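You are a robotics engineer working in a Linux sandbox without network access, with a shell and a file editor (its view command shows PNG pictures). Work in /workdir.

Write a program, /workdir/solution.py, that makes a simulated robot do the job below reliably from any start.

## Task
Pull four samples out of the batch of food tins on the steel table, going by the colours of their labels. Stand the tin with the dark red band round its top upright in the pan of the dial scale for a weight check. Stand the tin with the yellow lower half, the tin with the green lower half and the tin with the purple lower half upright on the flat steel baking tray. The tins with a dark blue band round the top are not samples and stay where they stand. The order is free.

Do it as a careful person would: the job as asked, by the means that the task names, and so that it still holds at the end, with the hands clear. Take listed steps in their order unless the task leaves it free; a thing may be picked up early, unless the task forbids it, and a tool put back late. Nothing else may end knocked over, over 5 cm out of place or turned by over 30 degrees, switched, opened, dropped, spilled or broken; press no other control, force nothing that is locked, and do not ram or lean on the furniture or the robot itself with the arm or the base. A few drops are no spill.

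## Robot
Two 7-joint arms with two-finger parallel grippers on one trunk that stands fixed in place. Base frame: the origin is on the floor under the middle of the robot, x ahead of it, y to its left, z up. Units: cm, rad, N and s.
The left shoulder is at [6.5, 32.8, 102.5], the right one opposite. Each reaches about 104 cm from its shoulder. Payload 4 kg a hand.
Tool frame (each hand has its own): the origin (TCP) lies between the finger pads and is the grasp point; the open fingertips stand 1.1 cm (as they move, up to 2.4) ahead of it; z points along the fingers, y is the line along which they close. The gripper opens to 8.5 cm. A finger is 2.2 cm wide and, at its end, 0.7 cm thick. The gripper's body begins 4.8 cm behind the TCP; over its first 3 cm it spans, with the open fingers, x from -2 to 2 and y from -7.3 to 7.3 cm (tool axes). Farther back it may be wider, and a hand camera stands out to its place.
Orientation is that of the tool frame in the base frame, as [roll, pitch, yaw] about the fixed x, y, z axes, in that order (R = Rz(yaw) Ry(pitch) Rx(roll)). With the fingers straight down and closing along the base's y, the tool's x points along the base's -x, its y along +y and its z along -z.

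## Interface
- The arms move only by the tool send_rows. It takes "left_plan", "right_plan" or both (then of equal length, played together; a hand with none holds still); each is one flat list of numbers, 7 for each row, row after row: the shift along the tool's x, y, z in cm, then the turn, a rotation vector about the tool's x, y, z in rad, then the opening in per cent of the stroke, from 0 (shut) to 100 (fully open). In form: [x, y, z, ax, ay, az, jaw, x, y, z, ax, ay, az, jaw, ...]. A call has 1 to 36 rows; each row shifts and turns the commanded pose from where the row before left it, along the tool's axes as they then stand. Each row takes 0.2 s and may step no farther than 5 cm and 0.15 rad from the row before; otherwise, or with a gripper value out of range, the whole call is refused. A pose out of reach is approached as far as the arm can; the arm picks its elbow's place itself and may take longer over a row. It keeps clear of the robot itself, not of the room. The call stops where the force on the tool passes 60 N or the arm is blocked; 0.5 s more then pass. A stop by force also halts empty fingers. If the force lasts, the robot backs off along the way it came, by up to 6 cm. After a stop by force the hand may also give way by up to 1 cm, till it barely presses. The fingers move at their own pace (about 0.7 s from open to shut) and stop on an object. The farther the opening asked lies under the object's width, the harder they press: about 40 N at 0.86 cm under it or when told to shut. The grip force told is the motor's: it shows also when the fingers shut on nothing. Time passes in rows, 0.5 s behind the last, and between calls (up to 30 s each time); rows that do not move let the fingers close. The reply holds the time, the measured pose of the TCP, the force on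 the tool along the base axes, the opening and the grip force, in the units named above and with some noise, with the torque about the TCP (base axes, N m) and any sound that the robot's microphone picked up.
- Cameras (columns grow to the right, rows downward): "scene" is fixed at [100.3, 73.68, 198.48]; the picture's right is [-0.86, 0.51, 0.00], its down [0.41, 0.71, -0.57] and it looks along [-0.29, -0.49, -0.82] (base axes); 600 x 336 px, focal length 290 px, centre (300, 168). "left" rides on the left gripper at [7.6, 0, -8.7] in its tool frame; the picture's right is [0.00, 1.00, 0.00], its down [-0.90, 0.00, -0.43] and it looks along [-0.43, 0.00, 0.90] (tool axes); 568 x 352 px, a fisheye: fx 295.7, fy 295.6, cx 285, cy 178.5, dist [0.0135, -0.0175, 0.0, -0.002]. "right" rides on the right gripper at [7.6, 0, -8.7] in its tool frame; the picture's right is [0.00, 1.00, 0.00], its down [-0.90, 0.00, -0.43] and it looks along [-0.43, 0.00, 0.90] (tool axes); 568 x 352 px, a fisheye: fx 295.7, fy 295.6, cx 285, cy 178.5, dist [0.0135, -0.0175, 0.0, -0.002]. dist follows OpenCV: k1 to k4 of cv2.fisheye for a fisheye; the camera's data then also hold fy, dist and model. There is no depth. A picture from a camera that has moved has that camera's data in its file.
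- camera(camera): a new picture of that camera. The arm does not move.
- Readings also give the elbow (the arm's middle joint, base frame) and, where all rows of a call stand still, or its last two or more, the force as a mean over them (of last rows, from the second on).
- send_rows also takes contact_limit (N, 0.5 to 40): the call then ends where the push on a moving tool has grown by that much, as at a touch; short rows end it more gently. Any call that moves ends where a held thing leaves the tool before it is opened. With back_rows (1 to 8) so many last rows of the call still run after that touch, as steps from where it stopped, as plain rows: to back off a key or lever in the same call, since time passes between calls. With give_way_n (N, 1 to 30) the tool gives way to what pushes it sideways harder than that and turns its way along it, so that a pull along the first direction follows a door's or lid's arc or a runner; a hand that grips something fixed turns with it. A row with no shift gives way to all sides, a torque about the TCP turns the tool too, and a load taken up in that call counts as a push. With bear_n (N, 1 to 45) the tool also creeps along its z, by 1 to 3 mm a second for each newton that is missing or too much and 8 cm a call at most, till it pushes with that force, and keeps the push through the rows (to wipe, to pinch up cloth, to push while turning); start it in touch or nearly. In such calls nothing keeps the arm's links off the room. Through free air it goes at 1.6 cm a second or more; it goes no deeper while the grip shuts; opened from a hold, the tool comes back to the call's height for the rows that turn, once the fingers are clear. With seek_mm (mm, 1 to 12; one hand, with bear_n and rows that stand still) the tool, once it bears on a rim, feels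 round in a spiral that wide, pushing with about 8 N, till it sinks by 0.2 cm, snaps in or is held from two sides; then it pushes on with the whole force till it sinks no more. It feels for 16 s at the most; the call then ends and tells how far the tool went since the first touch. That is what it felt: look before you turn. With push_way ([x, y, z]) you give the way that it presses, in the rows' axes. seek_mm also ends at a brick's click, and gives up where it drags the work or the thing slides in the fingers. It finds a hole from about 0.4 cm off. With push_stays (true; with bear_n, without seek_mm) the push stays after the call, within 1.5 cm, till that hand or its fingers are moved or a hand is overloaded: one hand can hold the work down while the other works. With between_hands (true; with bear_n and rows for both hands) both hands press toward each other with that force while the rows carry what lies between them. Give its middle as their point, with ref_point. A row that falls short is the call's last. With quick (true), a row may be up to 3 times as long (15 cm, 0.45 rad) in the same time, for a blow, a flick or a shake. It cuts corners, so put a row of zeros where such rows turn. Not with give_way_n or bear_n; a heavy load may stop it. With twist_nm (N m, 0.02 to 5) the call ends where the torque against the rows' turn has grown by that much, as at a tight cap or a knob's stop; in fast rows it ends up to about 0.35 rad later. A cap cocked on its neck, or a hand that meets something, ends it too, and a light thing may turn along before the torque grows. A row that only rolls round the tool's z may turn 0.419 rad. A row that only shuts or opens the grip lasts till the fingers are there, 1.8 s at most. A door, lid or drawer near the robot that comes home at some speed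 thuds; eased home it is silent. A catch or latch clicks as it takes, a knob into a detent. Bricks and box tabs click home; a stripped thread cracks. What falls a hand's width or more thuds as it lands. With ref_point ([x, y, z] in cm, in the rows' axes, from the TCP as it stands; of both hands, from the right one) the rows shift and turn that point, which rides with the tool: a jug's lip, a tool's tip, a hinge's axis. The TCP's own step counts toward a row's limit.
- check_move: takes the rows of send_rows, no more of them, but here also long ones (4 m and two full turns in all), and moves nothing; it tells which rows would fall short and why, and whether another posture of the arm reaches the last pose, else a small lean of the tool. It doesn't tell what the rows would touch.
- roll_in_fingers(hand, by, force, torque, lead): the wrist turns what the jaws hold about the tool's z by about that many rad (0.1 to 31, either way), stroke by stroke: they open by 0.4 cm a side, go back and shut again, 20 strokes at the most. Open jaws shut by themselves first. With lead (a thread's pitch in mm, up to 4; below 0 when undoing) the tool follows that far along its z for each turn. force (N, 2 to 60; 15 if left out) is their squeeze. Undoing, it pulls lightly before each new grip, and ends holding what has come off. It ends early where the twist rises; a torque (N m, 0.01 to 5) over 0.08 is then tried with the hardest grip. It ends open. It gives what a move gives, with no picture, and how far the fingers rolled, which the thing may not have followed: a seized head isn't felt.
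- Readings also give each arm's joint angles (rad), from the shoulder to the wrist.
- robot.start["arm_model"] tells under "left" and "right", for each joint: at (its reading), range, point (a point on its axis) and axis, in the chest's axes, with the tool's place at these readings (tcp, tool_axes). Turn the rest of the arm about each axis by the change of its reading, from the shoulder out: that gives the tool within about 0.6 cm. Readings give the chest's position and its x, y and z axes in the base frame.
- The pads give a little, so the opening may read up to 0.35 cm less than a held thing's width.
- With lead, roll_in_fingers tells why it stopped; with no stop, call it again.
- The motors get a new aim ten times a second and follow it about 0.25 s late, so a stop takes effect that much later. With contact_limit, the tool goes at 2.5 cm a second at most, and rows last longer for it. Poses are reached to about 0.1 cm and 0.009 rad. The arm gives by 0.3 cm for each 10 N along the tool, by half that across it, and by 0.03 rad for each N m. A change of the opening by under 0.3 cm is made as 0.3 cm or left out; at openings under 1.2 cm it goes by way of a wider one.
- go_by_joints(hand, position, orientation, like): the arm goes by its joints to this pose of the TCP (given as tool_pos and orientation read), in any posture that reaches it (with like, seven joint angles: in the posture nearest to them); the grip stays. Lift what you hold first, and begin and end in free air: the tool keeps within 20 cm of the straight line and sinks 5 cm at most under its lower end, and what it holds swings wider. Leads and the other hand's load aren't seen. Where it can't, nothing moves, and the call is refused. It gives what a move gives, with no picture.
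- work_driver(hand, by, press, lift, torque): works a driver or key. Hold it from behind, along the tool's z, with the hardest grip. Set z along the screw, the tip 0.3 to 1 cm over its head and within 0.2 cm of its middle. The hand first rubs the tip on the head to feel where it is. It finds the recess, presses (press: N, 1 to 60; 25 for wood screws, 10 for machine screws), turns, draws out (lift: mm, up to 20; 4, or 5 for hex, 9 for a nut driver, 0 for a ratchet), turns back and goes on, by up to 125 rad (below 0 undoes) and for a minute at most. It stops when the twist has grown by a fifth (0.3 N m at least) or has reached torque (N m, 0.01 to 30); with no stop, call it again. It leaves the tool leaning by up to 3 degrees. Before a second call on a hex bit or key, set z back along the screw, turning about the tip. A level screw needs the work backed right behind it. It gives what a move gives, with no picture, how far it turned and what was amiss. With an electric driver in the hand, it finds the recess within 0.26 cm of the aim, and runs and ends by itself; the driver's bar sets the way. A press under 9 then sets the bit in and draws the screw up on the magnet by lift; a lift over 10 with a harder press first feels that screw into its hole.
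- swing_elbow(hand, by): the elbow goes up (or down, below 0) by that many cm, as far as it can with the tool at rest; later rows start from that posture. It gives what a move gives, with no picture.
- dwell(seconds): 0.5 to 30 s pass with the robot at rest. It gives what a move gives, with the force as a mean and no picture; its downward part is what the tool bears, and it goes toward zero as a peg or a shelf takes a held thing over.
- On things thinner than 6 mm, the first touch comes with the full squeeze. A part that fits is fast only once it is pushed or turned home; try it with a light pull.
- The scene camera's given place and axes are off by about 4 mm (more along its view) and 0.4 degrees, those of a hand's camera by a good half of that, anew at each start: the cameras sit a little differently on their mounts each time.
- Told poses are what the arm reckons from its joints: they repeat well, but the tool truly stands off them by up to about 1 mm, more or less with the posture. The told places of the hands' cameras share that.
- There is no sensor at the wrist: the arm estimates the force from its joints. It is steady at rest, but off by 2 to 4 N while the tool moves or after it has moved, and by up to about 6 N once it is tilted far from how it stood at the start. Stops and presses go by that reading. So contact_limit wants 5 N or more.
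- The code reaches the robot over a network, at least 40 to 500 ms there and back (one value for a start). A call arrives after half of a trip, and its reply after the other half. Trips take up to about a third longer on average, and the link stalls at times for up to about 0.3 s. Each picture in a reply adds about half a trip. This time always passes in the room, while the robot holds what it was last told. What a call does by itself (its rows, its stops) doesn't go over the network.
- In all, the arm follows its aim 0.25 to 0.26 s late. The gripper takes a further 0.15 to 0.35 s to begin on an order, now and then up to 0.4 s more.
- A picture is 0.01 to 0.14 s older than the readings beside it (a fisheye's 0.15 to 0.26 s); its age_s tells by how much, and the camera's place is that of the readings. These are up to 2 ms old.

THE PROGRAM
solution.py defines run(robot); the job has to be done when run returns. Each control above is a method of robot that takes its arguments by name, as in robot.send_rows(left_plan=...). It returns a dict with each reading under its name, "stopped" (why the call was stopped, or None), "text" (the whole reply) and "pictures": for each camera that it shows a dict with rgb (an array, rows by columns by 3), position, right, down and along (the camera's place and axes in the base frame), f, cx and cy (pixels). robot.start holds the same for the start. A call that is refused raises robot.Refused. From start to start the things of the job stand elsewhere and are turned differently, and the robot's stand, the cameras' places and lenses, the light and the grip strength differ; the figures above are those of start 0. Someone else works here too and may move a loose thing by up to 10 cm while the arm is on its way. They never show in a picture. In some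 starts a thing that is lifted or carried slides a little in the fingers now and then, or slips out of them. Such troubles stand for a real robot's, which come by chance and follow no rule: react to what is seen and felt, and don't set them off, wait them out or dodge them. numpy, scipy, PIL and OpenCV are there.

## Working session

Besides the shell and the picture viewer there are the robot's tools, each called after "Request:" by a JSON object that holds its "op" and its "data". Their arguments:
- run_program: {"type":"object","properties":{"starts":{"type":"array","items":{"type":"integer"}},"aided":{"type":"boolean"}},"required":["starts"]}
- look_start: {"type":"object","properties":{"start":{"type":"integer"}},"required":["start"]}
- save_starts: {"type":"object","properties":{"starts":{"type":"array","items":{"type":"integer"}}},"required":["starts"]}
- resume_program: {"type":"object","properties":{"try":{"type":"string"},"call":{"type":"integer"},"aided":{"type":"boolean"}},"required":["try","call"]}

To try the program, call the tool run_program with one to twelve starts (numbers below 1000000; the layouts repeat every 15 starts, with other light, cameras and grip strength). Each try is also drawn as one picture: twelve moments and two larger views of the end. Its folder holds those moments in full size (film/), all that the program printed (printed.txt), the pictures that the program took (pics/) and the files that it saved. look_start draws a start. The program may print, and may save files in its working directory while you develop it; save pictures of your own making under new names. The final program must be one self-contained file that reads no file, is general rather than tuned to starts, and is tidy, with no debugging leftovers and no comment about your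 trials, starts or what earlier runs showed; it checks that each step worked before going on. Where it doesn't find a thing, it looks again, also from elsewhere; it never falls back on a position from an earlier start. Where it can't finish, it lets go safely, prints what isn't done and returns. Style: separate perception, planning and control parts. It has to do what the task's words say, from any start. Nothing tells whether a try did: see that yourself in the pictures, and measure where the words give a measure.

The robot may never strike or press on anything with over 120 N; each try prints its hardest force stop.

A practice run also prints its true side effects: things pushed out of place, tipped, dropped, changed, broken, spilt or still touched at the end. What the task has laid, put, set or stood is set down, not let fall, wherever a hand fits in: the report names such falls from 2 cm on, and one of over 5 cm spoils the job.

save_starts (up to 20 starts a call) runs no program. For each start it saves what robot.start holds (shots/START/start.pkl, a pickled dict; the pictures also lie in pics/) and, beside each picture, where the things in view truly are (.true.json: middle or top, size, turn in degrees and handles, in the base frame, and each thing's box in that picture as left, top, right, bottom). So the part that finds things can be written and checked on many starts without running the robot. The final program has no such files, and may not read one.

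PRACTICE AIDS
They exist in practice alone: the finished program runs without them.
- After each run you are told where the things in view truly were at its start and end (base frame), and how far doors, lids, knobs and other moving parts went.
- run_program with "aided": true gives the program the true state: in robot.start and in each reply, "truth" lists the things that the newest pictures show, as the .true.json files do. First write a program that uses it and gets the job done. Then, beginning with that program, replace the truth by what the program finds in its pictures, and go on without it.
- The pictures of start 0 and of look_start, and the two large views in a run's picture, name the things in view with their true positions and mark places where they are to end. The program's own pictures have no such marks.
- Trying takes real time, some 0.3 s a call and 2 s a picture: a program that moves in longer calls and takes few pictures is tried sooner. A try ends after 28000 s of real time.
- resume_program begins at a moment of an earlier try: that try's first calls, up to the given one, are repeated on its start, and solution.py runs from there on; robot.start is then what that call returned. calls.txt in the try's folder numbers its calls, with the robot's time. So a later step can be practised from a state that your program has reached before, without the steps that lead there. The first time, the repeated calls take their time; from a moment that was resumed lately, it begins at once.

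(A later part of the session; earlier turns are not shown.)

Request:
{"op": "run_program", "data": {"starts": [400,401,402,403,404,405,406,407,408,409,410,411]}}

```text
start 400: the program ran to its end; ended at 283 s after 156 calls; force stops 0; side effects: none; picture: runs/017_start400/film.png
truly, at the start (base frame, cm): peach halves tin middle [58.7, 7.4, 95.5], turned -43.0 degrees; scale pan top [80.2, -14.8, 112.8], turned 135.0 degrees; sweetcorn tin middle [49.6, 14.4, 95.5], turned 106.0 degrees; baking tray top [78.2, 30.0, 90.4], turned 135.0 degrees; garden peas tin middle [42.9, 6.2, 95.5], turned -141.0 degrees; black cherries tin middle [54.3, -4.5, 95.5], turned 98.0 degrees; coconut milk tin middle [55.2, -24.0, 95.5], turned 135.0 degrees; coconut milk tin middle [46.0, -14.8, 95.5], turned 135.0 degrees; coconut milk tin middle [36.8, -5.7, 95.5], turned 135.0 degrees; dial scale cradle middle [80.2, -14.8, 112.0], slid to -0.0 (shut -0.2, open 1.6); scale pan middle [80.2, -14.8, 114.7], turned 135.0 degrees; dial scale middle [80.2, -11.8, 99.8], turned -180.0 degrees; dial scale needle middle [80.2, -3.5, 100.7], turned to -0.0 degrees (shut -60.0, open 380.0)
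truly, at the end (base frame, cm): peach halves tin middle [79.8, -14.8, 118.2], turned -77.0 degrees; scale pan top [80.2, -14.8, 112.7], turned 135.0 degrees; sweetcorn tin middle [78.5, 36.5, 95.9], turned 162.0 degrees; baking tray top [78.2, 30.0, 90.4], turned 135.0 degrees; garden peas tin middle [74.9, 24.7, 95.9], turned -112.0 degrees; black cherries tin middle [66.2, 33.2, 95.9], turned 151.0 degrees; coconut milk tin middle [55.2, -24.0, 95.5], turned 135.0 degrees; coconut milk tin middle [46.0, -14.8, 95.5], turned 135.0 degrees; coconut milk tin middle [36.8, -5.7, 95.5], turned 135.0 degrees; fire blanket middle [49.6, -59.7, 162.6], slid to 0.0 (shut 0.0, open 20.0)
truly, parts that move: dial scale cradle slides from -2 (shut) to 16 (open) mm: -0 at the start, -0 to 1.4 on the way, 1.4 at the end; dial scale needle turns from -60 (shut) to 380 (open) degrees: -0 at the start, -0 to 33.3 on the way, 33.3 at the end; fire blanket slides from 0 (shut) to 200 (open) mm: 0 at the start, 0 to 0 on the way, 0 at the end; first aid box door turns from 0 (shut) to 110 (open) degrees: 0 at the start, 0 to 0 on the way, 0 at the end
Looking again: the red tin isn't where it was.

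start 401: the program ran to its end; ended at 303 s after 152 calls; force stops 0; side effects: none; picture: runs/017_start401/film.png
truly, at the start (base frame, cm): peach halves tin middle [66.3, 4.5, 95.5], turned -49.0 degrees; scale pan top [80.2, -14.8, 112.8], turned 135.0 degrees; sweetcorn tin middle [60.6, 15.3, 95.5], turned -159.0 degrees; baking tray top [79.2, 35.6, 90.4], turned 46.0 degrees; garden peas tin middle [43.3, 5.7, 95.5], turned -160.0 degrees; black cherries tin middle [55.5, -0.5, 95.5], turned -176.0 degrees; coconut milk tin middle [55.2, -24.0, 95.5], turned 135.0 degrees; coconut milk tin middle [46.0, -14.8, 95.5], turned 135.0 degrees; coconut milk tin middle [36.8, -5.7, 95.5], turned 135.0 degrees
truly, at the end (base frame, cm): peach halves tin middle [80.1, -14.6, 118.2], turned -67.0 degrees; scale pan top [80.2, -14.8, 112.7], turned 135.0 degrees; sweetcorn tin middle [79.7, 28.7, 95.9], turned -144.0 degrees; baking tray top [79.2, 35.6, 90.4], turned 46.0 degrees; garden peas tin middle [76.0, 40.8, 95.9], turned -130.0 degrees; black cherries tin middle [67.8, 32.2, 95.9], turned -142.0 degrees; coconut milk tin middle [55.2, -24.0, 95.5], turned 135.0 degrees; coconut milk tin middle [46.0, -14.8, 95.5], turned 135.0 degrees; first aid box door middle [61.5, -40.4, 159.8], turned to 0.0 degrees (shut 0.0, open 110.0); coconut milk tin middle [36.8, -5.7, 95.5], turned 135.0 degrees; fire blanket middle [49.6, -59.7, 162.6], slid to 0.0 (shut 0.0, open 20.0)
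truly, parts that move: first aid box door turns from 0 (shut) to 110 (open) degrees: 0 at the start, 0 to 0 on the way, 0 at the end; fire blanket slides from 0 (shut) to 200 (open) mm: 0 at the start, 0 to 0 on the way, 0 at the end; dial scale cradle slides from -2 (shut) to 16 (open) mm: -0 at the start, -0 to 1.4 on the way, 1.4 at the end; dial scale needle turns from -60 (shut) to 380 (open) degrees: -0 at the start, -0 to 33.3 on the way, 33.3 at the end
Looking again: the tin has slid in the fingers.

start 402: the program ran to its end; ended at 358 s after 186 calls; force stops 0; side effects: none; picture: runs/017_start402/film.png
truly, at the start (base frame, cm): peach halves tin middle [64.7, -0.6, 95.5], turned -125.0 degrees; scale pan top [80.2, -21.9, 112.8], turned 135.0 degrees; sweetcorn tin middle [52.7, 9.7, 95.5], turned -71.0 degrees; baking tray top [78.2, 22.9, 90.4], turned 135.0 degrees; garden peas tin middle [44.3, -4.3, 95.5], turned 79.0 degrees; black cherries tin middle [56.6, -12.7, 95.5], turned 52.0 degrees; coconut milk tin middle [46.0, -21.9, 95.5], turned 135.0 degrees; coconut milk tin middle [55.2, -31.1, 95.5], turned 135.0 degrees; coconut milk tin middle [36.8, -12.7, 95.5], turned 135.0 degrees; dial scale cradle middle [80.2, -21.9, 112.0], slid to -0.0 (shut -0.2, open 1.6); scale pan middle [80.2, -21.9, 114.7], turned 135.0 degrees
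truly, at the end (base frame, cm): peach halves tin middle [80.0, -21.9, 118.2], turned -145.0 degrees; scale pan top [80.2, -21.9, 112.7], turned 135.0 degrees; sweetcorn tin middle [78.7, 29.6, 95.9], turned -47.0 degrees; baking tray top [78.2, 22.9, 90.4], turned 135.0 degrees; garden peas tin middle [74.9, 17.5, 95.9], turned 129.0 degrees; black cherries tin middle [66.6, 26.2, 95.9], turned 93.0 degrees; coconut milk tin middle [46.0, -21.9, 95.5], turned 135.0 degrees; coconut milk tin middle [55.2, -31.1, 95.5], turned 135.0 degrees; coconut milk tin middle [36.8, -12.7, 95.5], turned 135.0 degrees; first aid box door middle [61.5, -47.5, 159.8], turned to 0.0 degrees (shut 0.0, open 110.0)
truly, parts that move: dial scale cradle slides from -2 (shut) to 16 (open) mm: -0 at the start, -0 to 1.4 on the way, 1.4 at the end; first aid box door turns from 0 (shut) to 110 (open) degrees: 0 at the start, 0 to 0 on the way, 0 at the end; dial scale needle turns from -60 (shut) to 380 (open) degrees: -0 at the start, -0 to 33.3 on the way, 33.3 at the end
Looking again: the tin has slipped out of the fingers.
Looking again: the tin has slipped out of the fingers.

start 403: the program ran to its end; ended at 296 s after 144 calls; force stops 0; side effects: none; picture: runs/017_start403/film.png
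truly, at the start (base frame, cm): peach halves tin middle [63.4, 6.6, 95.5], turned 99.0 degrees; scale pan top [80.2, -14.8, 112.8], turned 135.0 degrees; sweetcorn tin middle [53.7, 15.8, 95.5], turned -48.0 degrees; baking tray top [78.2, 30.0, 90.4], turned 135.0 degrees; garden peas tin middle [43.5, 4.9, 95.5], turned 66.0 degrees; black cherries tin middle [50.6, -2.7, 95.5], turned 44.0 degrees; coconut milk tin middle [55.2, -24.0, 95.5], turned 135.0 degrees; coconut milk tin middle [46.0, -14.8, 95.5], turned 135.0 degrees; coconut milk tin middle [36.8, -5.7, 95.5], turned 135.0 degrees
truly, at the end (base frame, cm): peach halves tin middle [80.3, -14.5, 118.2], turned 78.0 degrees; scale pan top [80.2, -14.8, 112.7], turned 135.0 degrees; sweetcorn tin middle [78.9, 36.7, 95.9], turned -25.0 degrees; baking tray top [78.2, 30.0, 90.4], turned 135.0 degrees; garden peas tin middle [75.3, 24.8, 95.9], turned 111.0 degrees; black cherries tin middle [66.9, 33.1, 95.9], turned 84.0 degrees; coconut milk tin middle [55.2, -24.0, 95.5], turned 135.0 degrees; coconut milk tin middle [46.0, -14.8, 95.5], turned 135.0 degrees; first aid box door middle [61.5, -40.4, 159.8], turned to 0.0 degrees (shut 0.0, open 110.0); coconut milk tin middle [36.8, -5.7, 95.5], turned 135.0 degrees; fire blanket middle [49.6, -59.7, 162.6], slid to 0.0 (shut 0.0, open 20.0)
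truly, parts that move: first aid box door turns from 0 (shut) to 110 (open) degrees: 0 at the start, 0 to 0 on the way, 0 at the end; fire blanket slides from 0 (shut) to 200 (open) mm: 0 at the start, 0 to 0 on the way, 0 at the end; dial scale cradle slides from -2 (shut) to 16 (open) mm: -0 at the start, -0 to 1.4 on the way, 1.4 at the end; dial scale needle turns from -60 (shut) to 380 (open) degrees: -0 at the start, -0 to 33.7 on the way, 33.3 at the end

start 404: the program ran to its end; ended at 426 s after 197 calls; force stops 0; side effects: none; picture: runs/017_start404/film.png
truly, at the start (base frame, cm): peach halves tin middle [71.8, 8.7, 95.5], turned -102.0 degrees; scale pan top [83.7, -11.3, 112.8], turned 135.0 degrees; sweetcorn tin middle [61.0, 21.9, 95.5], turned -117.0 degrees; baking tray top [81.8, 33.5, 90.4], turned 135.0 degrees; garden peas tin middle [51.3, 6.2, 95.5], turned -37.0 degrees; black cherries tin middle [58.1, -4.8, 95.5], turned -81.0 degrees; coconut milk tin middle [58.7, -20.5, 95.5], turned 135.0 degrees; coconut milk tin middle [49.5, -11.3, 95.5], turned 135.0 degrees; coconut milk tin middle [40.3, -2.1, 95.5], turned 135.0 degrees
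truly, at the end (base frame, cm): peach halves tin middle [83.3, -11.1, 118.2], turned -103.0 degrees; scale pan top [83.7, -11.3, 112.7], turned 135.0 degrees; sweetcorn tin middle [81.8, 40.4, 95.9], turned -86.0 degrees; baking tray top [81.8, 33.5, 90.4], turned 135.0 degrees; garden peas tin middle [78.5, 28.5, 95.9], turned -25.0 degrees; black cherries tin middle [69.9, 36.8, 95.9], turned -87.0 degrees; first aid box door middle [65.1, -36.9, 159.8], turned to 0.0 degrees (shut 0.0, open 110.0); coconut milk tin middle [58.7, -20.5, 95.5], turned 135.0 degrees; coconut milk tin middle [49.5, -11.3, 95.5], turned 135.0 degrees; fire blanket middle [53.2, -56.1, 162.6], slid to 0.0 (shut 0.0, open 20.0)
truly, parts that move: first aid box door turns from 0 (shut) to 110 (open) degrees: 0 at the start, 0 to 0 on the way, 0 at the end; fire blanket slides from 0 (shut) to 200 (open) mm: 0 at the start, 0 to 0 on the way, 0 at the end; dial scale cradle slides from -2 (shut) to 16 (open) mm: -0 at the start, -0 to 1.4 on the way, 1.4 at the end; dial scale needle turns from -60 (shut) to 380 (open) degrees: -0 at the start, -0 to 33.4 on the way, 33.4 at the end
Looking again: the yellow tin isn't where it was.
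Looking again: the tin has slipped out of the fingers.

start 405: the program ran to its end; ended at 288 s after 134 calls; force stops 0; side effects: none; picture: runs/017_start405/film.png
truly, at the start (base frame, cm): peach halves tin middle [71.2, 10.7, 95.5], turned -114.0 degrees; scale pan top [83.7, -11.3, 112.8], turned 135.0 degrees; sweetcorn tin middle [60.8, 18.8, 95.5], turned -40.0 degrees; baking tray top [87.6, 42.5, 90.4], turned 47.0 degrees; garden peas tin middle [43.9, 8.6, 95.5], turned 60.0 degrees; black cherries tin middle [57.9, -5.0, 95.5], turned -4.0 degrees; coconut milk tin middle [58.7, -20.5, 95.5], turned 135.0 degrees; coconut milk tin middle [49.5, -11.3, 95.5], turned 135.0 degrees; coconut milk tin middle [40.3, -2.1, 95.5], turned 135.0 degrees
truly, at the end (base frame, cm): peach halves tin middle [83.6, -11.1, 118.2], turned -131.0 degrees; scale pan top [83.7, -11.3, 112.7], turned 135.0 degrees; sweetcorn tin middle [88.1, 35.3, 95.9], turned -24.0 degrees; baking tray top [87.6, 42.5, 90.4], turned 47.0 degrees; garden peas tin middle [84.3, 47.2, 95.9], turned 118.0 degrees; black cherries tin middle [76.2, 38.5, 95.9], turned -8.0 degrees; coconut milk tin middle [58.7, -20.5, 95.5], turned 135.0 degrees; first aid box door middle [65.1, -36.9, 159.8], turned to 0.0 degrees (shut 0.0, open 110.0); coconut milk tin middle [49.5, -11.3, 95.5], turned 135.0 degrees; fire blanket middle [53.2, -56.1, 162.6], slid to 0.0 (shut 0.0, open 20.0)
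truly, parts that move: first aid box door turns from 0 (shut) to 110 (open) degrees: 0 at the start, 0 to 0 on the way, 0 at the end; fire blanket slides from 0 (shut) to 200 (open) mm: 0 at the start, 0 to 0 on the way, 0 at the end; dial scale needle turns from -60 (shut) to 380 (open) degrees: -0 at the start, -0 to 33.4 on the way, 33.4 at the end; dial scale cradle slides from -2 (shut) to 16 (open) mm: -0 at the start, -0 to 1.4 on the way, 1.4 at the end

start 406: the program ran to its end; ended at 302 s after 159 calls; force stops 0; side effects: none; picture: runs/017_start406/film.png
truly, at the start (base frame, cm): peach halves tin middle [65.6, 3.5, 95.5], turned -137.0 degrees; scale pan top [80.2, -14.8, 112.8], turned 135.0 degrees; sweetcorn tin middle [62.1, 14.3, 95.5], turned -129.0 degrees; baking tray top [78.2, 30.0, 90.4], turned 135.0 degrees; garden peas tin middle [46.1, 9.3, 95.5], turned -94.0 degrees; black cherries tin middle [52.6, -3.4, 95.5], turned -55.0 degrees; coconut milk tin middle [55.2, -24.0, 95.5], turned 135.0 degrees; coconut milk tin middle [46.0, -14.8, 95.5], turned 135.0 degrees; coconut milk tin middle [36.8, -5.7, 95.5], turned 135.0 degrees
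truly, at the end (base frame, cm): peach halves tin middle [79.9, -14.7, 118.2], turned -157.0 degrees; scale pan top [80.2, -14.8, 112.7], turned 135.0 degrees; sweetcorn tin middle [78.9, 36.7, 95.9], turned -108.0 degrees; baking tray top [78.2, 30.0, 90.4], turned 135.0 degrees; garden peas tin middle [75.1, 24.7, 95.9], turned -69.0 degrees; black cherries tin middle [66.6, 33.3, 95.9], turned -16.0 degrees; coconut milk tin middle [55.2, -24.0, 95.5], turned 135.0 degrees; coconut milk tin middle [46.0, -14.8, 95.5], turned 135.0 degrees; first aid box door middle [61.5, -40.4, 159.8], turned to 0.0 degrees (shut 0.0, open 110.0); coconut milk tin middle [36.8, -5.7, 95.5], turned 135.0 degrees; fire blanket middle [49.6, -59.7, 162.6], slid to 0.0 (shut 0.0, open 20.0)
truly, parts that move: first aid box door turns from 0 (shut) to 110 (open) degrees: 0 at the start, 0 to 0 on the way, 0 at the end; fire blanket slides from 0 (shut) to 200 (open) mm: 0 at the start, 0 to 0 on the way, 0 at the end; dial scale cradle slides from -2 (shut) to 16 (open) mm: -0 at the start, -0 to 1.4 on the way, 1.4 at the end; dial scale needle turns from -60 (shut) to 380 (open) degrees: -0 at the start, -0 to 33.3 on the way, 33.3 at the end
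Looking again: the tin has slipped out of the fingers.

start 407: the program ran to its end; ended at 327 s after 181 calls; force stops 0; side effects: none; picture: runs/017_start407/film.png
truly, at the start (base frame, cm): peach halves tin middle [63.1, -6.3, 95.5], turned 108.0 degrees; scale pan top [80.2, -21.9, 112.8], turned 135.0 degrees; sweetcorn tin middle [56.4, 6.6, 95.5], turned -140.0 degrees; baking tray top [78.2, 22.9, 90.4], turned 135.0 degrees; garden peas tin middle [45.2, 2.8, 95.5], turned -58.0 degrees; black cherries tin middle [52.3, -13.6, 95.5], turned 44.0 degrees; coconut milk tin middle [46.0, -21.9, 95.5], turned 135.0 degrees; coconut milk tin middle [55.2, -31.1, 95.5], turned 135.0 degrees; coconut milk tin middle [36.8, -12.7, 95.5], turned 135.0 degrees; dial scale cradle middle [80.2, -21.9, 112.0], slid to -0.0 (shut -0.2, open 1.6); scale pan middle [80.2, -21.9, 114.7], turned 135.0 degrees
truly, at the end (base frame, cm): peach halves tin middle [80.5, -21.7, 118.2], turned 92.0 degrees; scale pan top [80.2, -21.9, 112.7], turned 135.0 degrees; sweetcorn tin middle [78.4, 29.9, 95.9], turned -137.0 degrees; baking tray top [78.2, 22.9, 90.4], turned 135.0 degrees; garden peas tin middle [75.1, 17.7, 95.9], turned -25.0 degrees; black cherries tin middle [66.4, 26.3, 95.9], turned 114.0 degrees; coconut milk tin middle [46.0, -21.9, 95.5], turned 135.0 degrees; coconut milk tin middle [55.2, -31.1, 95.5], turned 135.0 degrees; coconut milk tin middle [36.8, -12.7, 95.5], turned 135.0 degrees; first aid box door middle [61.5, -47.5, 159.8], turned to 0.0 degrees (shut 0.0, open 110.0)
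truly, parts that move: dial scale cradle slides from -2 (shut) to 16 (open) mm: -0 at the start, -0 to 1.4 on the way, 1.4 at the end; first aid box door turns from 0 (shut) to 110 (open) degrees: 0 at the start, 0 to 0 on the way, 0 at the end; dial scale needle turns from -60 (shut) to 380 (open) degrees: -0 at the start, -0 to 33.3 on the way, 33.3 at the end
Looking again: the tin has slipped out of the fingers.
Looking again: the tin has slid in the fingers.

start 408: the program ran to its end; ended at 273 s after 140 calls; force stops 0; side effects: none; picture: runs/017_start408/film.png
truly, at the start (base frame, cm): peach halves tin middle [64.3, -5.9, 95.5], turned -62.0 degrees; scale pan top [80.2, -21.9, 112.8], turned 135.0 degrees; sweetcorn tin middle [51.3, 8.7, 95.5], turned 96.0 degrees; baking tray top [77.7, 25.8, 90.4], turned 49.0 degrees; garden peas tin middle [48.1, -2.8, 95.5], turned 46.0 degrees; black cherries tin middle [56.8, -13.8, 95.5], turned -62.0 degrees; coconut milk tin middle [55.2, -31.1, 95.5], turned 135.0 degrees; coconut milk tin middle [46.0, -21.9, 95.5], turned 135.0 degrees; coconut milk tin middle [36.8, -12.7, 95.5], turned 135.0 degrees; dial scale cradle middle [80.2, -21.9, 112.0], slid to -0.0 (shut -0.2, open 1.6); scale pan middle [80.2, -21.9, 114.7], turned 135.0 degrees; dial scale middle [80.2, -18.9, 99.8], turned -180.0 degrees; dial scale needle middle [80.2, -10.5, 100.7], turned to -0.0 degrees (shut -60.0, open 380.0)
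truly, at the end (base frame, cm): peach halves tin middle [80.1, -22.0, 118.2], turned -79.0 degrees; scale pan top [80.2, -21.9, 112.7], turned 135.0 degrees; sweetcorn tin middle [78.7, 18.5, 95.9], turned 128.0 degrees; baking tray top [77.7, 25.8, 90.4], turned 49.0 degrees; garden peas tin middle [74.4, 30.2, 95.9], turned 85.0 degrees; black cherries tin middle [66.5, 21.2, 95.9], turned -60.0 degrees; coconut milk tin middle [46.0, -21.9, 95.5], turned 135.0 degrees; coconut milk tin middle [55.2, -31.1, 95.5], turned 135.0 degrees; coconut milk tin middle [36.8, -12.7, 95.5], turned 135.0 degrees; first aid box door middle [61.5, -47.5, 159.8], turned to 0.0 degrees (shut 0.0, open 110.0)
truly, parts that move: dial scale cradle slides from -2 (shut) to 16 (open) mm: -0 at the start, -0 to 1.4 on the way, 1.4 at the end; dial scale needle turns from -60 (shut) to 380 (open) degrees: -0 at the start, -0 to 33.4 on the way, 33.4 at the end; first aid box door turns from 0 (shut) to 110 (open) degrees: 0 at the start, 0 to 0 on the way, 0 at the end

start 409: the program ran to its end; ended at 260 s after 143 calls; force stops 0; side effects: none; picture: runs/017_start409/film.png
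truly, at the start (base frame, cm): peach halves tin middle [64.3, 1.3, 95.5], turned -96.0 degrees; scale pan top [80.2, -14.8, 112.8], turned 135.0 degrees; sweetcorn tin middle [59.8, 15.6, 95.5], turned 29.0 degrees; baking tray top [78.2, 30.0, 90.4], turned 135.0 degrees; garden peas tin middle [44.5, 2.3, 95.5], turned 158.0 degrees; black cherries tin middle [54.4, -8.4, 95.5], turned 83.0 degrees; coconut milk tin middle [55.2, -24.0, 95.5], turned 135.0 degrees; coconut milk tin middle [46.0, -14.8, 95.5], turned 135.0 degrees; coconut milk tin middle [36.8, -5.7, 95.5], turned 135.0 degrees
truly, at the end (base frame, cm): peach halves tin middle [80.0, -14.6, 118.2], turned -112.0 degrees; scale pan top [80.2, -14.8, 112.7], turned 135.0 degrees; sweetcorn tin middle [78.4, 37.1, 95.9], turned 50.0 degrees; baking tray top [78.2, 30.0, 90.4], turned 135.0 degrees; garden peas tin middle [74.8, 25.2, 95.9], turned -140.0 degrees; black cherries tin middle [66.4, 33.6, 95.9], turned 81.0 degrees; coconut milk tin middle [55.2, -24.0, 95.5], turned 135.0 degrees; coconut milk tin middle [46.0, -14.8, 95.5], turned 135.0 degrees; coconut milk tin middle [36.8, -5.7, 95.5], turned 135.0 degrees; fire blanket middle [49.6, -59.7, 162.6], slid to 0.0 (shut 0.0, open 20.0)
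truly, parts that move: fire blanket slides from 0 (shut) to 200 (open) mm: 0 at the start, 0 to 0 on the way, 0 at the end; dial scale cradle slides from -2 (shut) to 16 (open) mm: -0 at the start, -0 to 1.4 on the way, 1.4 at the end; first aid box door turns from 0 (shut) to 110 (open) degrees: 0 at the start, 0 to 0 on the way, 0 at the end; dial scale needle turns from -60 (shut) to 380 (open) degrees: -0 at the start, -0 to 33.4 on the way, 33.4 at the end
Looking again: the yellow tin isn't where it was.

start 410: the program ran to its end; ended at 329 s after 189 calls; force stops 0; side effects: none; picture: runs/017_start410/film.png
truly, at the start (base frame, cm): peach halves tin middle [65.1, 5.9, 95.5], turned -104.0 degrees; scale pan top [80.2, -14.8, 112.8], turned 135.0 degrees; sweetcorn tin middle [56.6, 16.3, 95.5], turned -160.0 degrees; baking tray top [78.2, 30.0, 90.4], turned 135.0 degrees; garden peas tin middle [47.9, 7.1, 95.5], turned 13.0 degrees; black cherries tin middle [56.1, -2.1, 95.5], turned -71.0 degrees; coconut milk tin middle [55.2, -24.0, 95.5], turned 135.0 degrees; coconut milk tin middle [46.0, -14.8, 95.5], turned 135.0 degrees; coconut milk tin middle [36.8, -5.7, 95.5], turned 135.0 degrees; dial scale cradle middle [80.2, -14.8, 112.0], slid to -0.0 (shut -0.2, open 1.6); scale pan middle [80.2, -14.8, 114.7], turned 135.0 degrees; dial scale middle [80.2, -11.8, 99.8], turned -180.0 degrees; dial scale needle middle [80.2, -3.5, 100.7], turned to -0.0 degrees (shut -60.0, open 380.0)
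truly, at the end (base frame, cm): peach halves tin middle [79.8, -14.9, 118.2], turned -124.0 degrees; scale pan top [80.2, -14.8, 112.7], turned 135.0 degrees; sweetcorn tin middle [78.3, 36.5, 95.9], turned -149.0 degrees; baking tray top [78.2, 30.0, 90.4], turned 135.0 degrees; garden peas tin middle [74.9, 24.4, 95.9], turned 54.0 degrees; black cherries tin middle [66.3, 32.9, 95.9], turned -47.0 degrees; coconut milk tin middle [55.2, -24.0, 95.5], turned 135.0 degrees; coconut milk tin middle [46.0, -14.8, 95.5], turned 135.0 degrees; first aid box door middle [61.5, -40.4, 159.8], turned to 0.0 degrees (shut 0.0, open 110.0); coconut milk tin middle [36.8, -5.7, 95.5], turned 135.0 degrees; fire blanket middle [49.6, -59.7, 162.6], slid to 0.0 (shut 0.0, open 20.0)
truly, parts that move: dial scale cradle slides from -2 (shut) to 16 (open) mm: -0 at the start, -0 to 1.4 on the way, 1.4 at the end; dial scale needle turns from -60 (shut) to 380 (open) degrees: -0 at the start, -0 to 33.3 on the way, 33.3 at the end; first aid box door turns from 0 (shut) to 110 (open) degrees: 0 at the start, 0 to 0 on the way, 0 at the end; fire blanket slides from 0 (shut) to 200 (open) mm: 0 at the start, 0 to 0 on the way, 0 at the end
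Looking again: the tin has slipped out of the fingers.
Looking again: the tin has slipped out of the fingers.

start 411: the program ran to its end; ended at 285 s after 130 calls; force stops 0; side effects: none; picture: runs/017_start411/film.png
truly, at the start (base frame, cm): peach halves tin middle [65.5, 10.0, 95.5], turned -149.0 degrees; scale pan top [80.2, -7.8, 112.8], turned 135.0 degrees; sweetcorn tin middle [58.3, 18.5, 95.5], turned -26.0 degrees; baking tray top [78.2, 37.0, 90.4], turned 135.0 degrees; garden peas tin middle [41.6, 12.5, 95.5], turned -67.0 degrees; black cherries tin middle [53.7, 2.8, 95.5], turned -109.0 degrees; coconut milk tin middle [55.2, -17.0, 95.5], turned 135.0 degrees; coconut milk tin middle [46.0, -7.8, 95.5], turned 135.0 degrees; coconut milk tin middle [36.8, 1.4, 95.5], turned 135.0 degrees
truly, at the end (base frame, cm): peach halves tin middle [80.4, -7.7, 118.2], turned -151.0 degrees; scale pan top [80.2, -7.8, 112.7], turned 135.0 degrees; sweetcorn tin middle [78.8, 43.8, 95.9], turned -2.0 degrees; baking tray top [78.2, 37.0, 90.4], turned 135.0 degrees; garden peas tin middle [75.2, 31.9, 95.9], turned -24.0 degrees; black cherries tin middle [66.7, 40.4, 95.9], turned -71.0 degrees; first aid box door middle [61.5, -33.3, 159.8], turned to 0.0 degrees (shut 0.0, open 110.0); fire blanket middle [49.6, -52.6, 162.6], slid to 0.0 (shut 0.0, open 20.0); coconut milk tin middle [55.2, -17.0, 95.5], turned 135.0 degrees; coconut milk tin middle [46.0, -7.8, 95.5], turned 135.0 degrees
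truly, parts that move: first aid box door turns from 0 (shut) to 110 (open) degrees: 0 at the start, 0 to 0 on the way, 0 at the end; fire blanket slides from 0 (shut) to 200 (open) mm: 0 at the start, 0 to 0 on the way, 0 at the end; dial scale cradle slides from -2 (shut) to 16 (open) mm: -0 at the start, -0 to 1.4 on the way, 1.4 at the end; dial scale needle turns from -60 (shut) to 380 (open) degrees: -0 at the start, -0 to 33.4 on the way, 33.4 at the end
```

Request:
{"op": "run_program", "data": {"starts": [412,413,414]}}

```text
start 412: the program ran to its end; ended at 433 s after 219 calls; force stops 0; side effects: none; picture: runs/018_start412/film.png
truly, at the start (base frame, cm): peach halves tin middle [67.4, 8.3, 95.5], turned -158.0 degrees; scale pan top [80.2, -14.8, 112.8], turned 135.0 degrees; sweetcorn tin middle [54.2, 16.8, 95.5], turned -26.0 degrees; baking tray top [78.2, 30.0, 90.4], turned 135.0 degrees; garden peas tin middle [45.0, 0.6, 95.5], turned -75.0 degrees; black cherries tin middle [58.3, -3.9, 95.5], turned 147.0 degrees; coconut milk tin middle [55.2, -24.0, 95.5], turned 135.0 degrees; coconut milk tin middle [46.0, -14.8, 95.5], turned 135.0 degrees; coconut milk tin middle [36.8, -5.7, 95.5], turned 135.0 degrees
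truly, at the end (base frame, cm): peach halves tin middle [80.1, -14.7, 118.2], turned -176.0 degrees; scale pan top [80.2, -14.8, 112.7], turned 135.0 degrees; sweetcorn tin middle [78.5, 36.8, 95.9], turned -5.0 degrees; baking tray top [78.2, 30.0, 90.4], turned 135.0 degrees; garden peas tin middle [66.5, 33.3, 95.9], turned -44.0 degrees; black cherries tin middle [75.1, 24.7, 95.9], turned -162.0 degrees; coconut milk tin middle [55.2, -24.0, 95.5], turned 135.0 degrees; coconut milk tin middle [46.0, -14.8, 95.5], turned 135.0 degrees; coconut milk tin middle [36.8, -5.7, 95.5], turned 135.0 degrees; fire blanket middle [49.6, -59.7, 162.6], slid to 0.0 (shut 0.0, open 20.0)
truly, parts that move: fire blanket slides from 0 (shut) to 200 (open) mm: 0 at the start, 0 to 0 on the way, 0 at the end; dial scale cradle slides from -2 (shut) to 16 (open) mm: -0 at the start, -0 to 1.4 on the way, 1.4 at the end; first aid box door turns from 0 (shut) to 110 (open) degrees: 0 at the start, 0 to 0 on the way, 0 at the end; dial scale needle turns from -60 (shut) to 380 (open) degrees: -0 at the start, -0 to 33.3 on the way, 33.3 at the end
Looking again: the tin has slipped out of the fingers.
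Looking again: the tin has slipped out of the fingers.
Looking again: the tin has slipped out of the fingers.
Looking again: the tin has slipped out of the fingers.

start 413: the program ran to its end; ended at 263 s after 123 calls; force stops 0; side effects: none; picture: runs/018_start413/film.png
truly, at the start (base frame, cm): peach halves tin middle [44.6, 50.9, 95.5], turned -14.0 degrees; scale pan top [67.2, 46.2, 112.8], turned -180.0 degrees; sweetcorn tin middle [27.4, 48.4, 95.5], turned 34.0 degrees; baking tray top [34.1, 76.5, 90.4], turned -180.0 degrees; garden peas tin middle [30.8, 32.6, 95.5], turned -9.0 degrees; black cherries tin middle [44.9, 39.5, 95.5], turned -5.0 degrees; baking tray middle [34.1, 76.5, 90.9], turned -180.0 degrees; induction hob front left knob middle [8.6, -50.5, 96.5], turned to 0.0 degrees (shut 0.0, open 170.0); egg middle [53.8, 80.3, 96.6], turned 176.0 degrees; egg middle [56.3, 75.2, 96.6], turned -166.0 degrees; egg middle [58.0, 72.4, 99.5], turned 139.0 degrees; egg middle [55.0, 83.1, 99.9], turned 7.0 degrees
truly, at the end (base frame, cm): peach halves tin middle [67.0, 46.1, 118.2], turned 18.0 degrees; scale pan top [67.2, 46.2, 112.7], turned -180.0 degrees; sweetcorn tin middle [29.6, 81.8, 95.9], turned 3.0 degrees; baking tray top [34.1, 76.5, 90.4], turned 180.0 degrees; garden peas tin middle [23.7, 70.7, 95.9], turned -19.0 degrees; black cherries tin middle [35.7, 70.8, 95.9], turned 7.0 degrees; coconut milk tin middle [30.0, 22.0, 95.5], turned 180.0 degrees; coconut milk tin middle [43.0, 22.0, 95.5], turned 180.0 degrees; scale pan middle [67.2, 46.2, 114.5], turned -180.0 degrees; coconut milk tin middle [56.0, 22.0, 95.5], turned 180.0 degrees; dial scale needle middle [58.9, 54.0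, 100.6], turned to 33.4 degrees (shut -60.0, open 380.0); dial scale middle [65.1, 48.3, 99.8], turned -135.0 degrees
truly, parts that move: induction hob front left knob turns from 0 (shut) to 170 (open) degrees: 0 at the start, 0 to 0 on the way, 0 at the end; dial scale needle turns from -60 (shut) to 380 (open) degrees: -0 at the start, -0 to 33.4 on the way, 33.4 at the end; dial scale cradle slides from -2 (shut) to 16 (open) mm: -0 at the start, -0 to 1.4 on the way, 1.4 at the end; first aid box door turns from 0 (shut) to 110 (open) degrees: 0 at the start, 0 to 0 on the way, 0 at the end

start 414: the program ran to its end; ended at 291 s after 131 calls; force stops 0; side effects: none; picture: runs/018_start414/film.png
truly, at the start (base frame, cm): peach halves tin middle [72.1, 1.5, 95.5], turned 58.0 degrees; scale pan top [83.7, -18.4, 112.8], turned 135.0 degrees; sweetcorn tin middle [58.5, 5.3, 95.5], turned 177.0 degrees; baking tray top [81.8, 26.4, 90.4], turned 135.0 degrees; garden peas tin middle [51.8, -2.8, 95.5], turned -140.0 degrees; black cherries tin middle [63.4, -8.2, 95.5], turned -142.0 degrees; coconut milk tin middle [49.5, -18.4, 95.5], turned 135.0 degrees; coconut milk tin middle [58.7, -27.6, 95.5], turned 135.0 degrees; coconut milk tin middle [40.3, -9.2, 95.5], turned 135.0 degrees
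truly, at the end (base frame, cm): peach halves tin middle [83.8, -18.6, 118.2], turned 56.0 degrees; scale pan top [83.7, -18.4, 112.7], turned 135.0 degrees; sweetcorn tin middle [82.2, 33.1, 95.9], turned -130.0 degrees; baking tray top [81.8, 26.4, 90.4], turned 135.0 degrees; garden peas tin middle [78.7, 21.1, 95.9], turned -127.0 degrees; black cherries tin middle [70.3, 29.6, 95.9], turned -124.0 degrees; coconut milk tin middle [49.5, -18.4, 95.5], turned 135.0 degrees; coconut milk tin middle [58.7, -27.6, 95.5], turned 135.0 degrees; coconut milk tin middle [40.3, -9.2, 95.5], turned 135.0 degrees; first aid box door middle [65.1, -44.0, 159.8], turned to 0.0 degrees (shut 0.0, open 110.0)
truly, parts that move: first aid box door turns from 0 (shut) to 110 (open) degrees: 0 at the start, 0 to 0 on the way, 0 at the end; dial scale cradle slides from -2 (shut) to 16 (open) mm: -0 at the start, -0 to 1.4 on the way, 1.4 at the end; dial scale needle turns from -60 (shut) to 380 (open) degrees: -0 at the start, -0 to 33.3 on the way, 33.3 at the end; fire blanket slides from 0 (shut) to 200 (open) mm: 0 at the start, 0 to 0 on the way, 0 at the end
```

View /workdir/runs/017_start410/film.png

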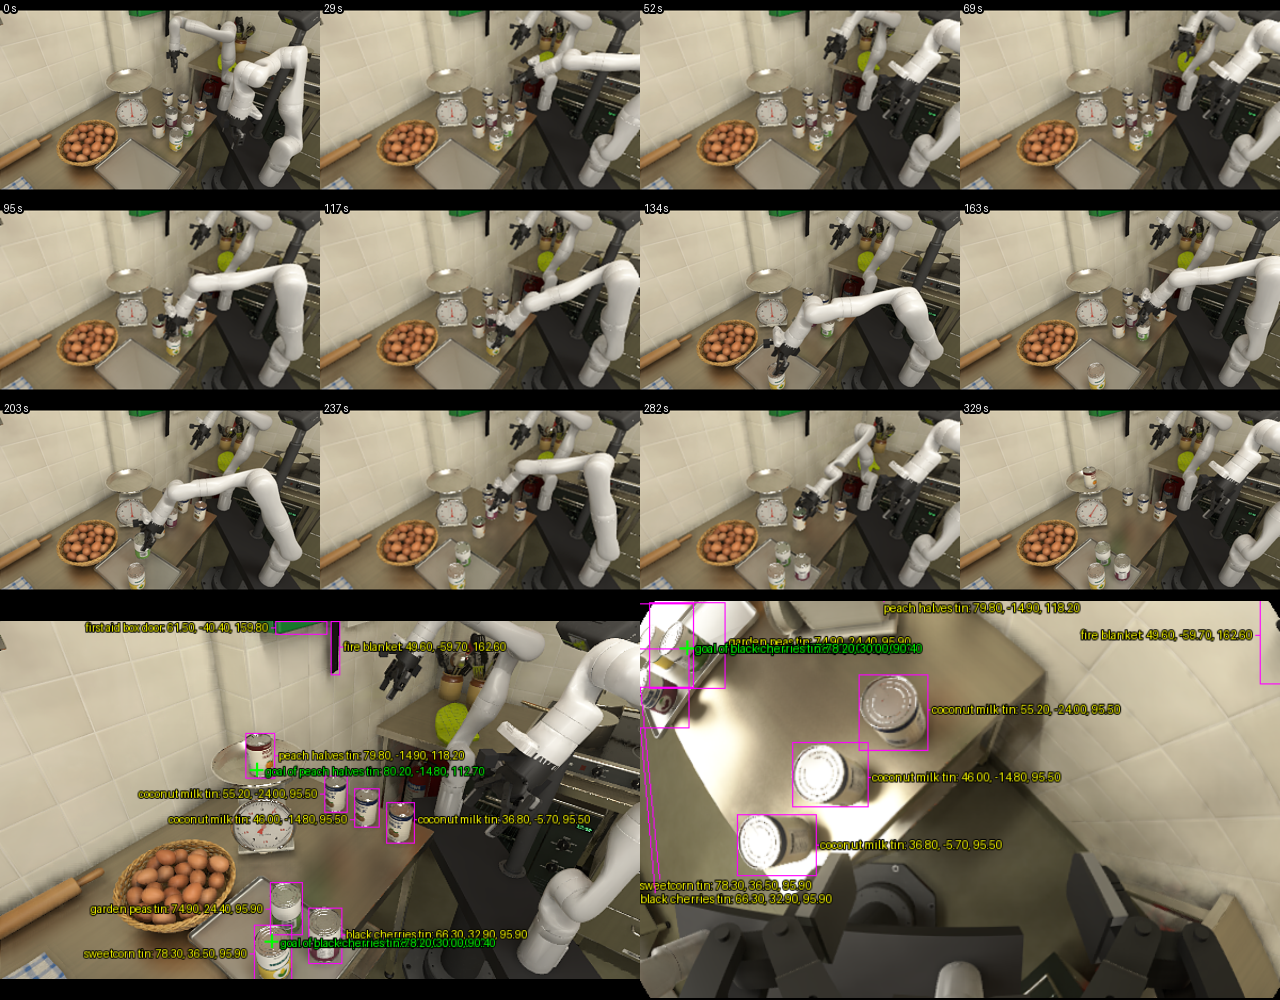

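```bash
cd /workdir; md5sum solution.py runs/017_start400/solution.py runs/018_start414/solution.py; for k in "slipped out" "has slid" "isn't where" "Not done\|Giving up\|Not parked"; do echo "$k: $(cat runs/01[78]_*/printed.txt | grep -c "$k") times in $(grep -l "$k" runs/01[78]_*/printed.txt | wc -l) tries"; done
```

```text
f46b4fdacdb7fee259a85c38dd7bd883  solution.py
f46b4fdacdb7fee259a85c38dd7bd883  runs/017_start400/solution.py
f46b4fdacdb7fee259a85c38dd7bd883  runs/018_start414/solution.py
slipped out: 11 times in 6 tries
has slid: 2 times in 2 tries
isn't where: 3 times in 3 tries
Not done\|Giving up\|Not parked: 0 times in 0 tries
```

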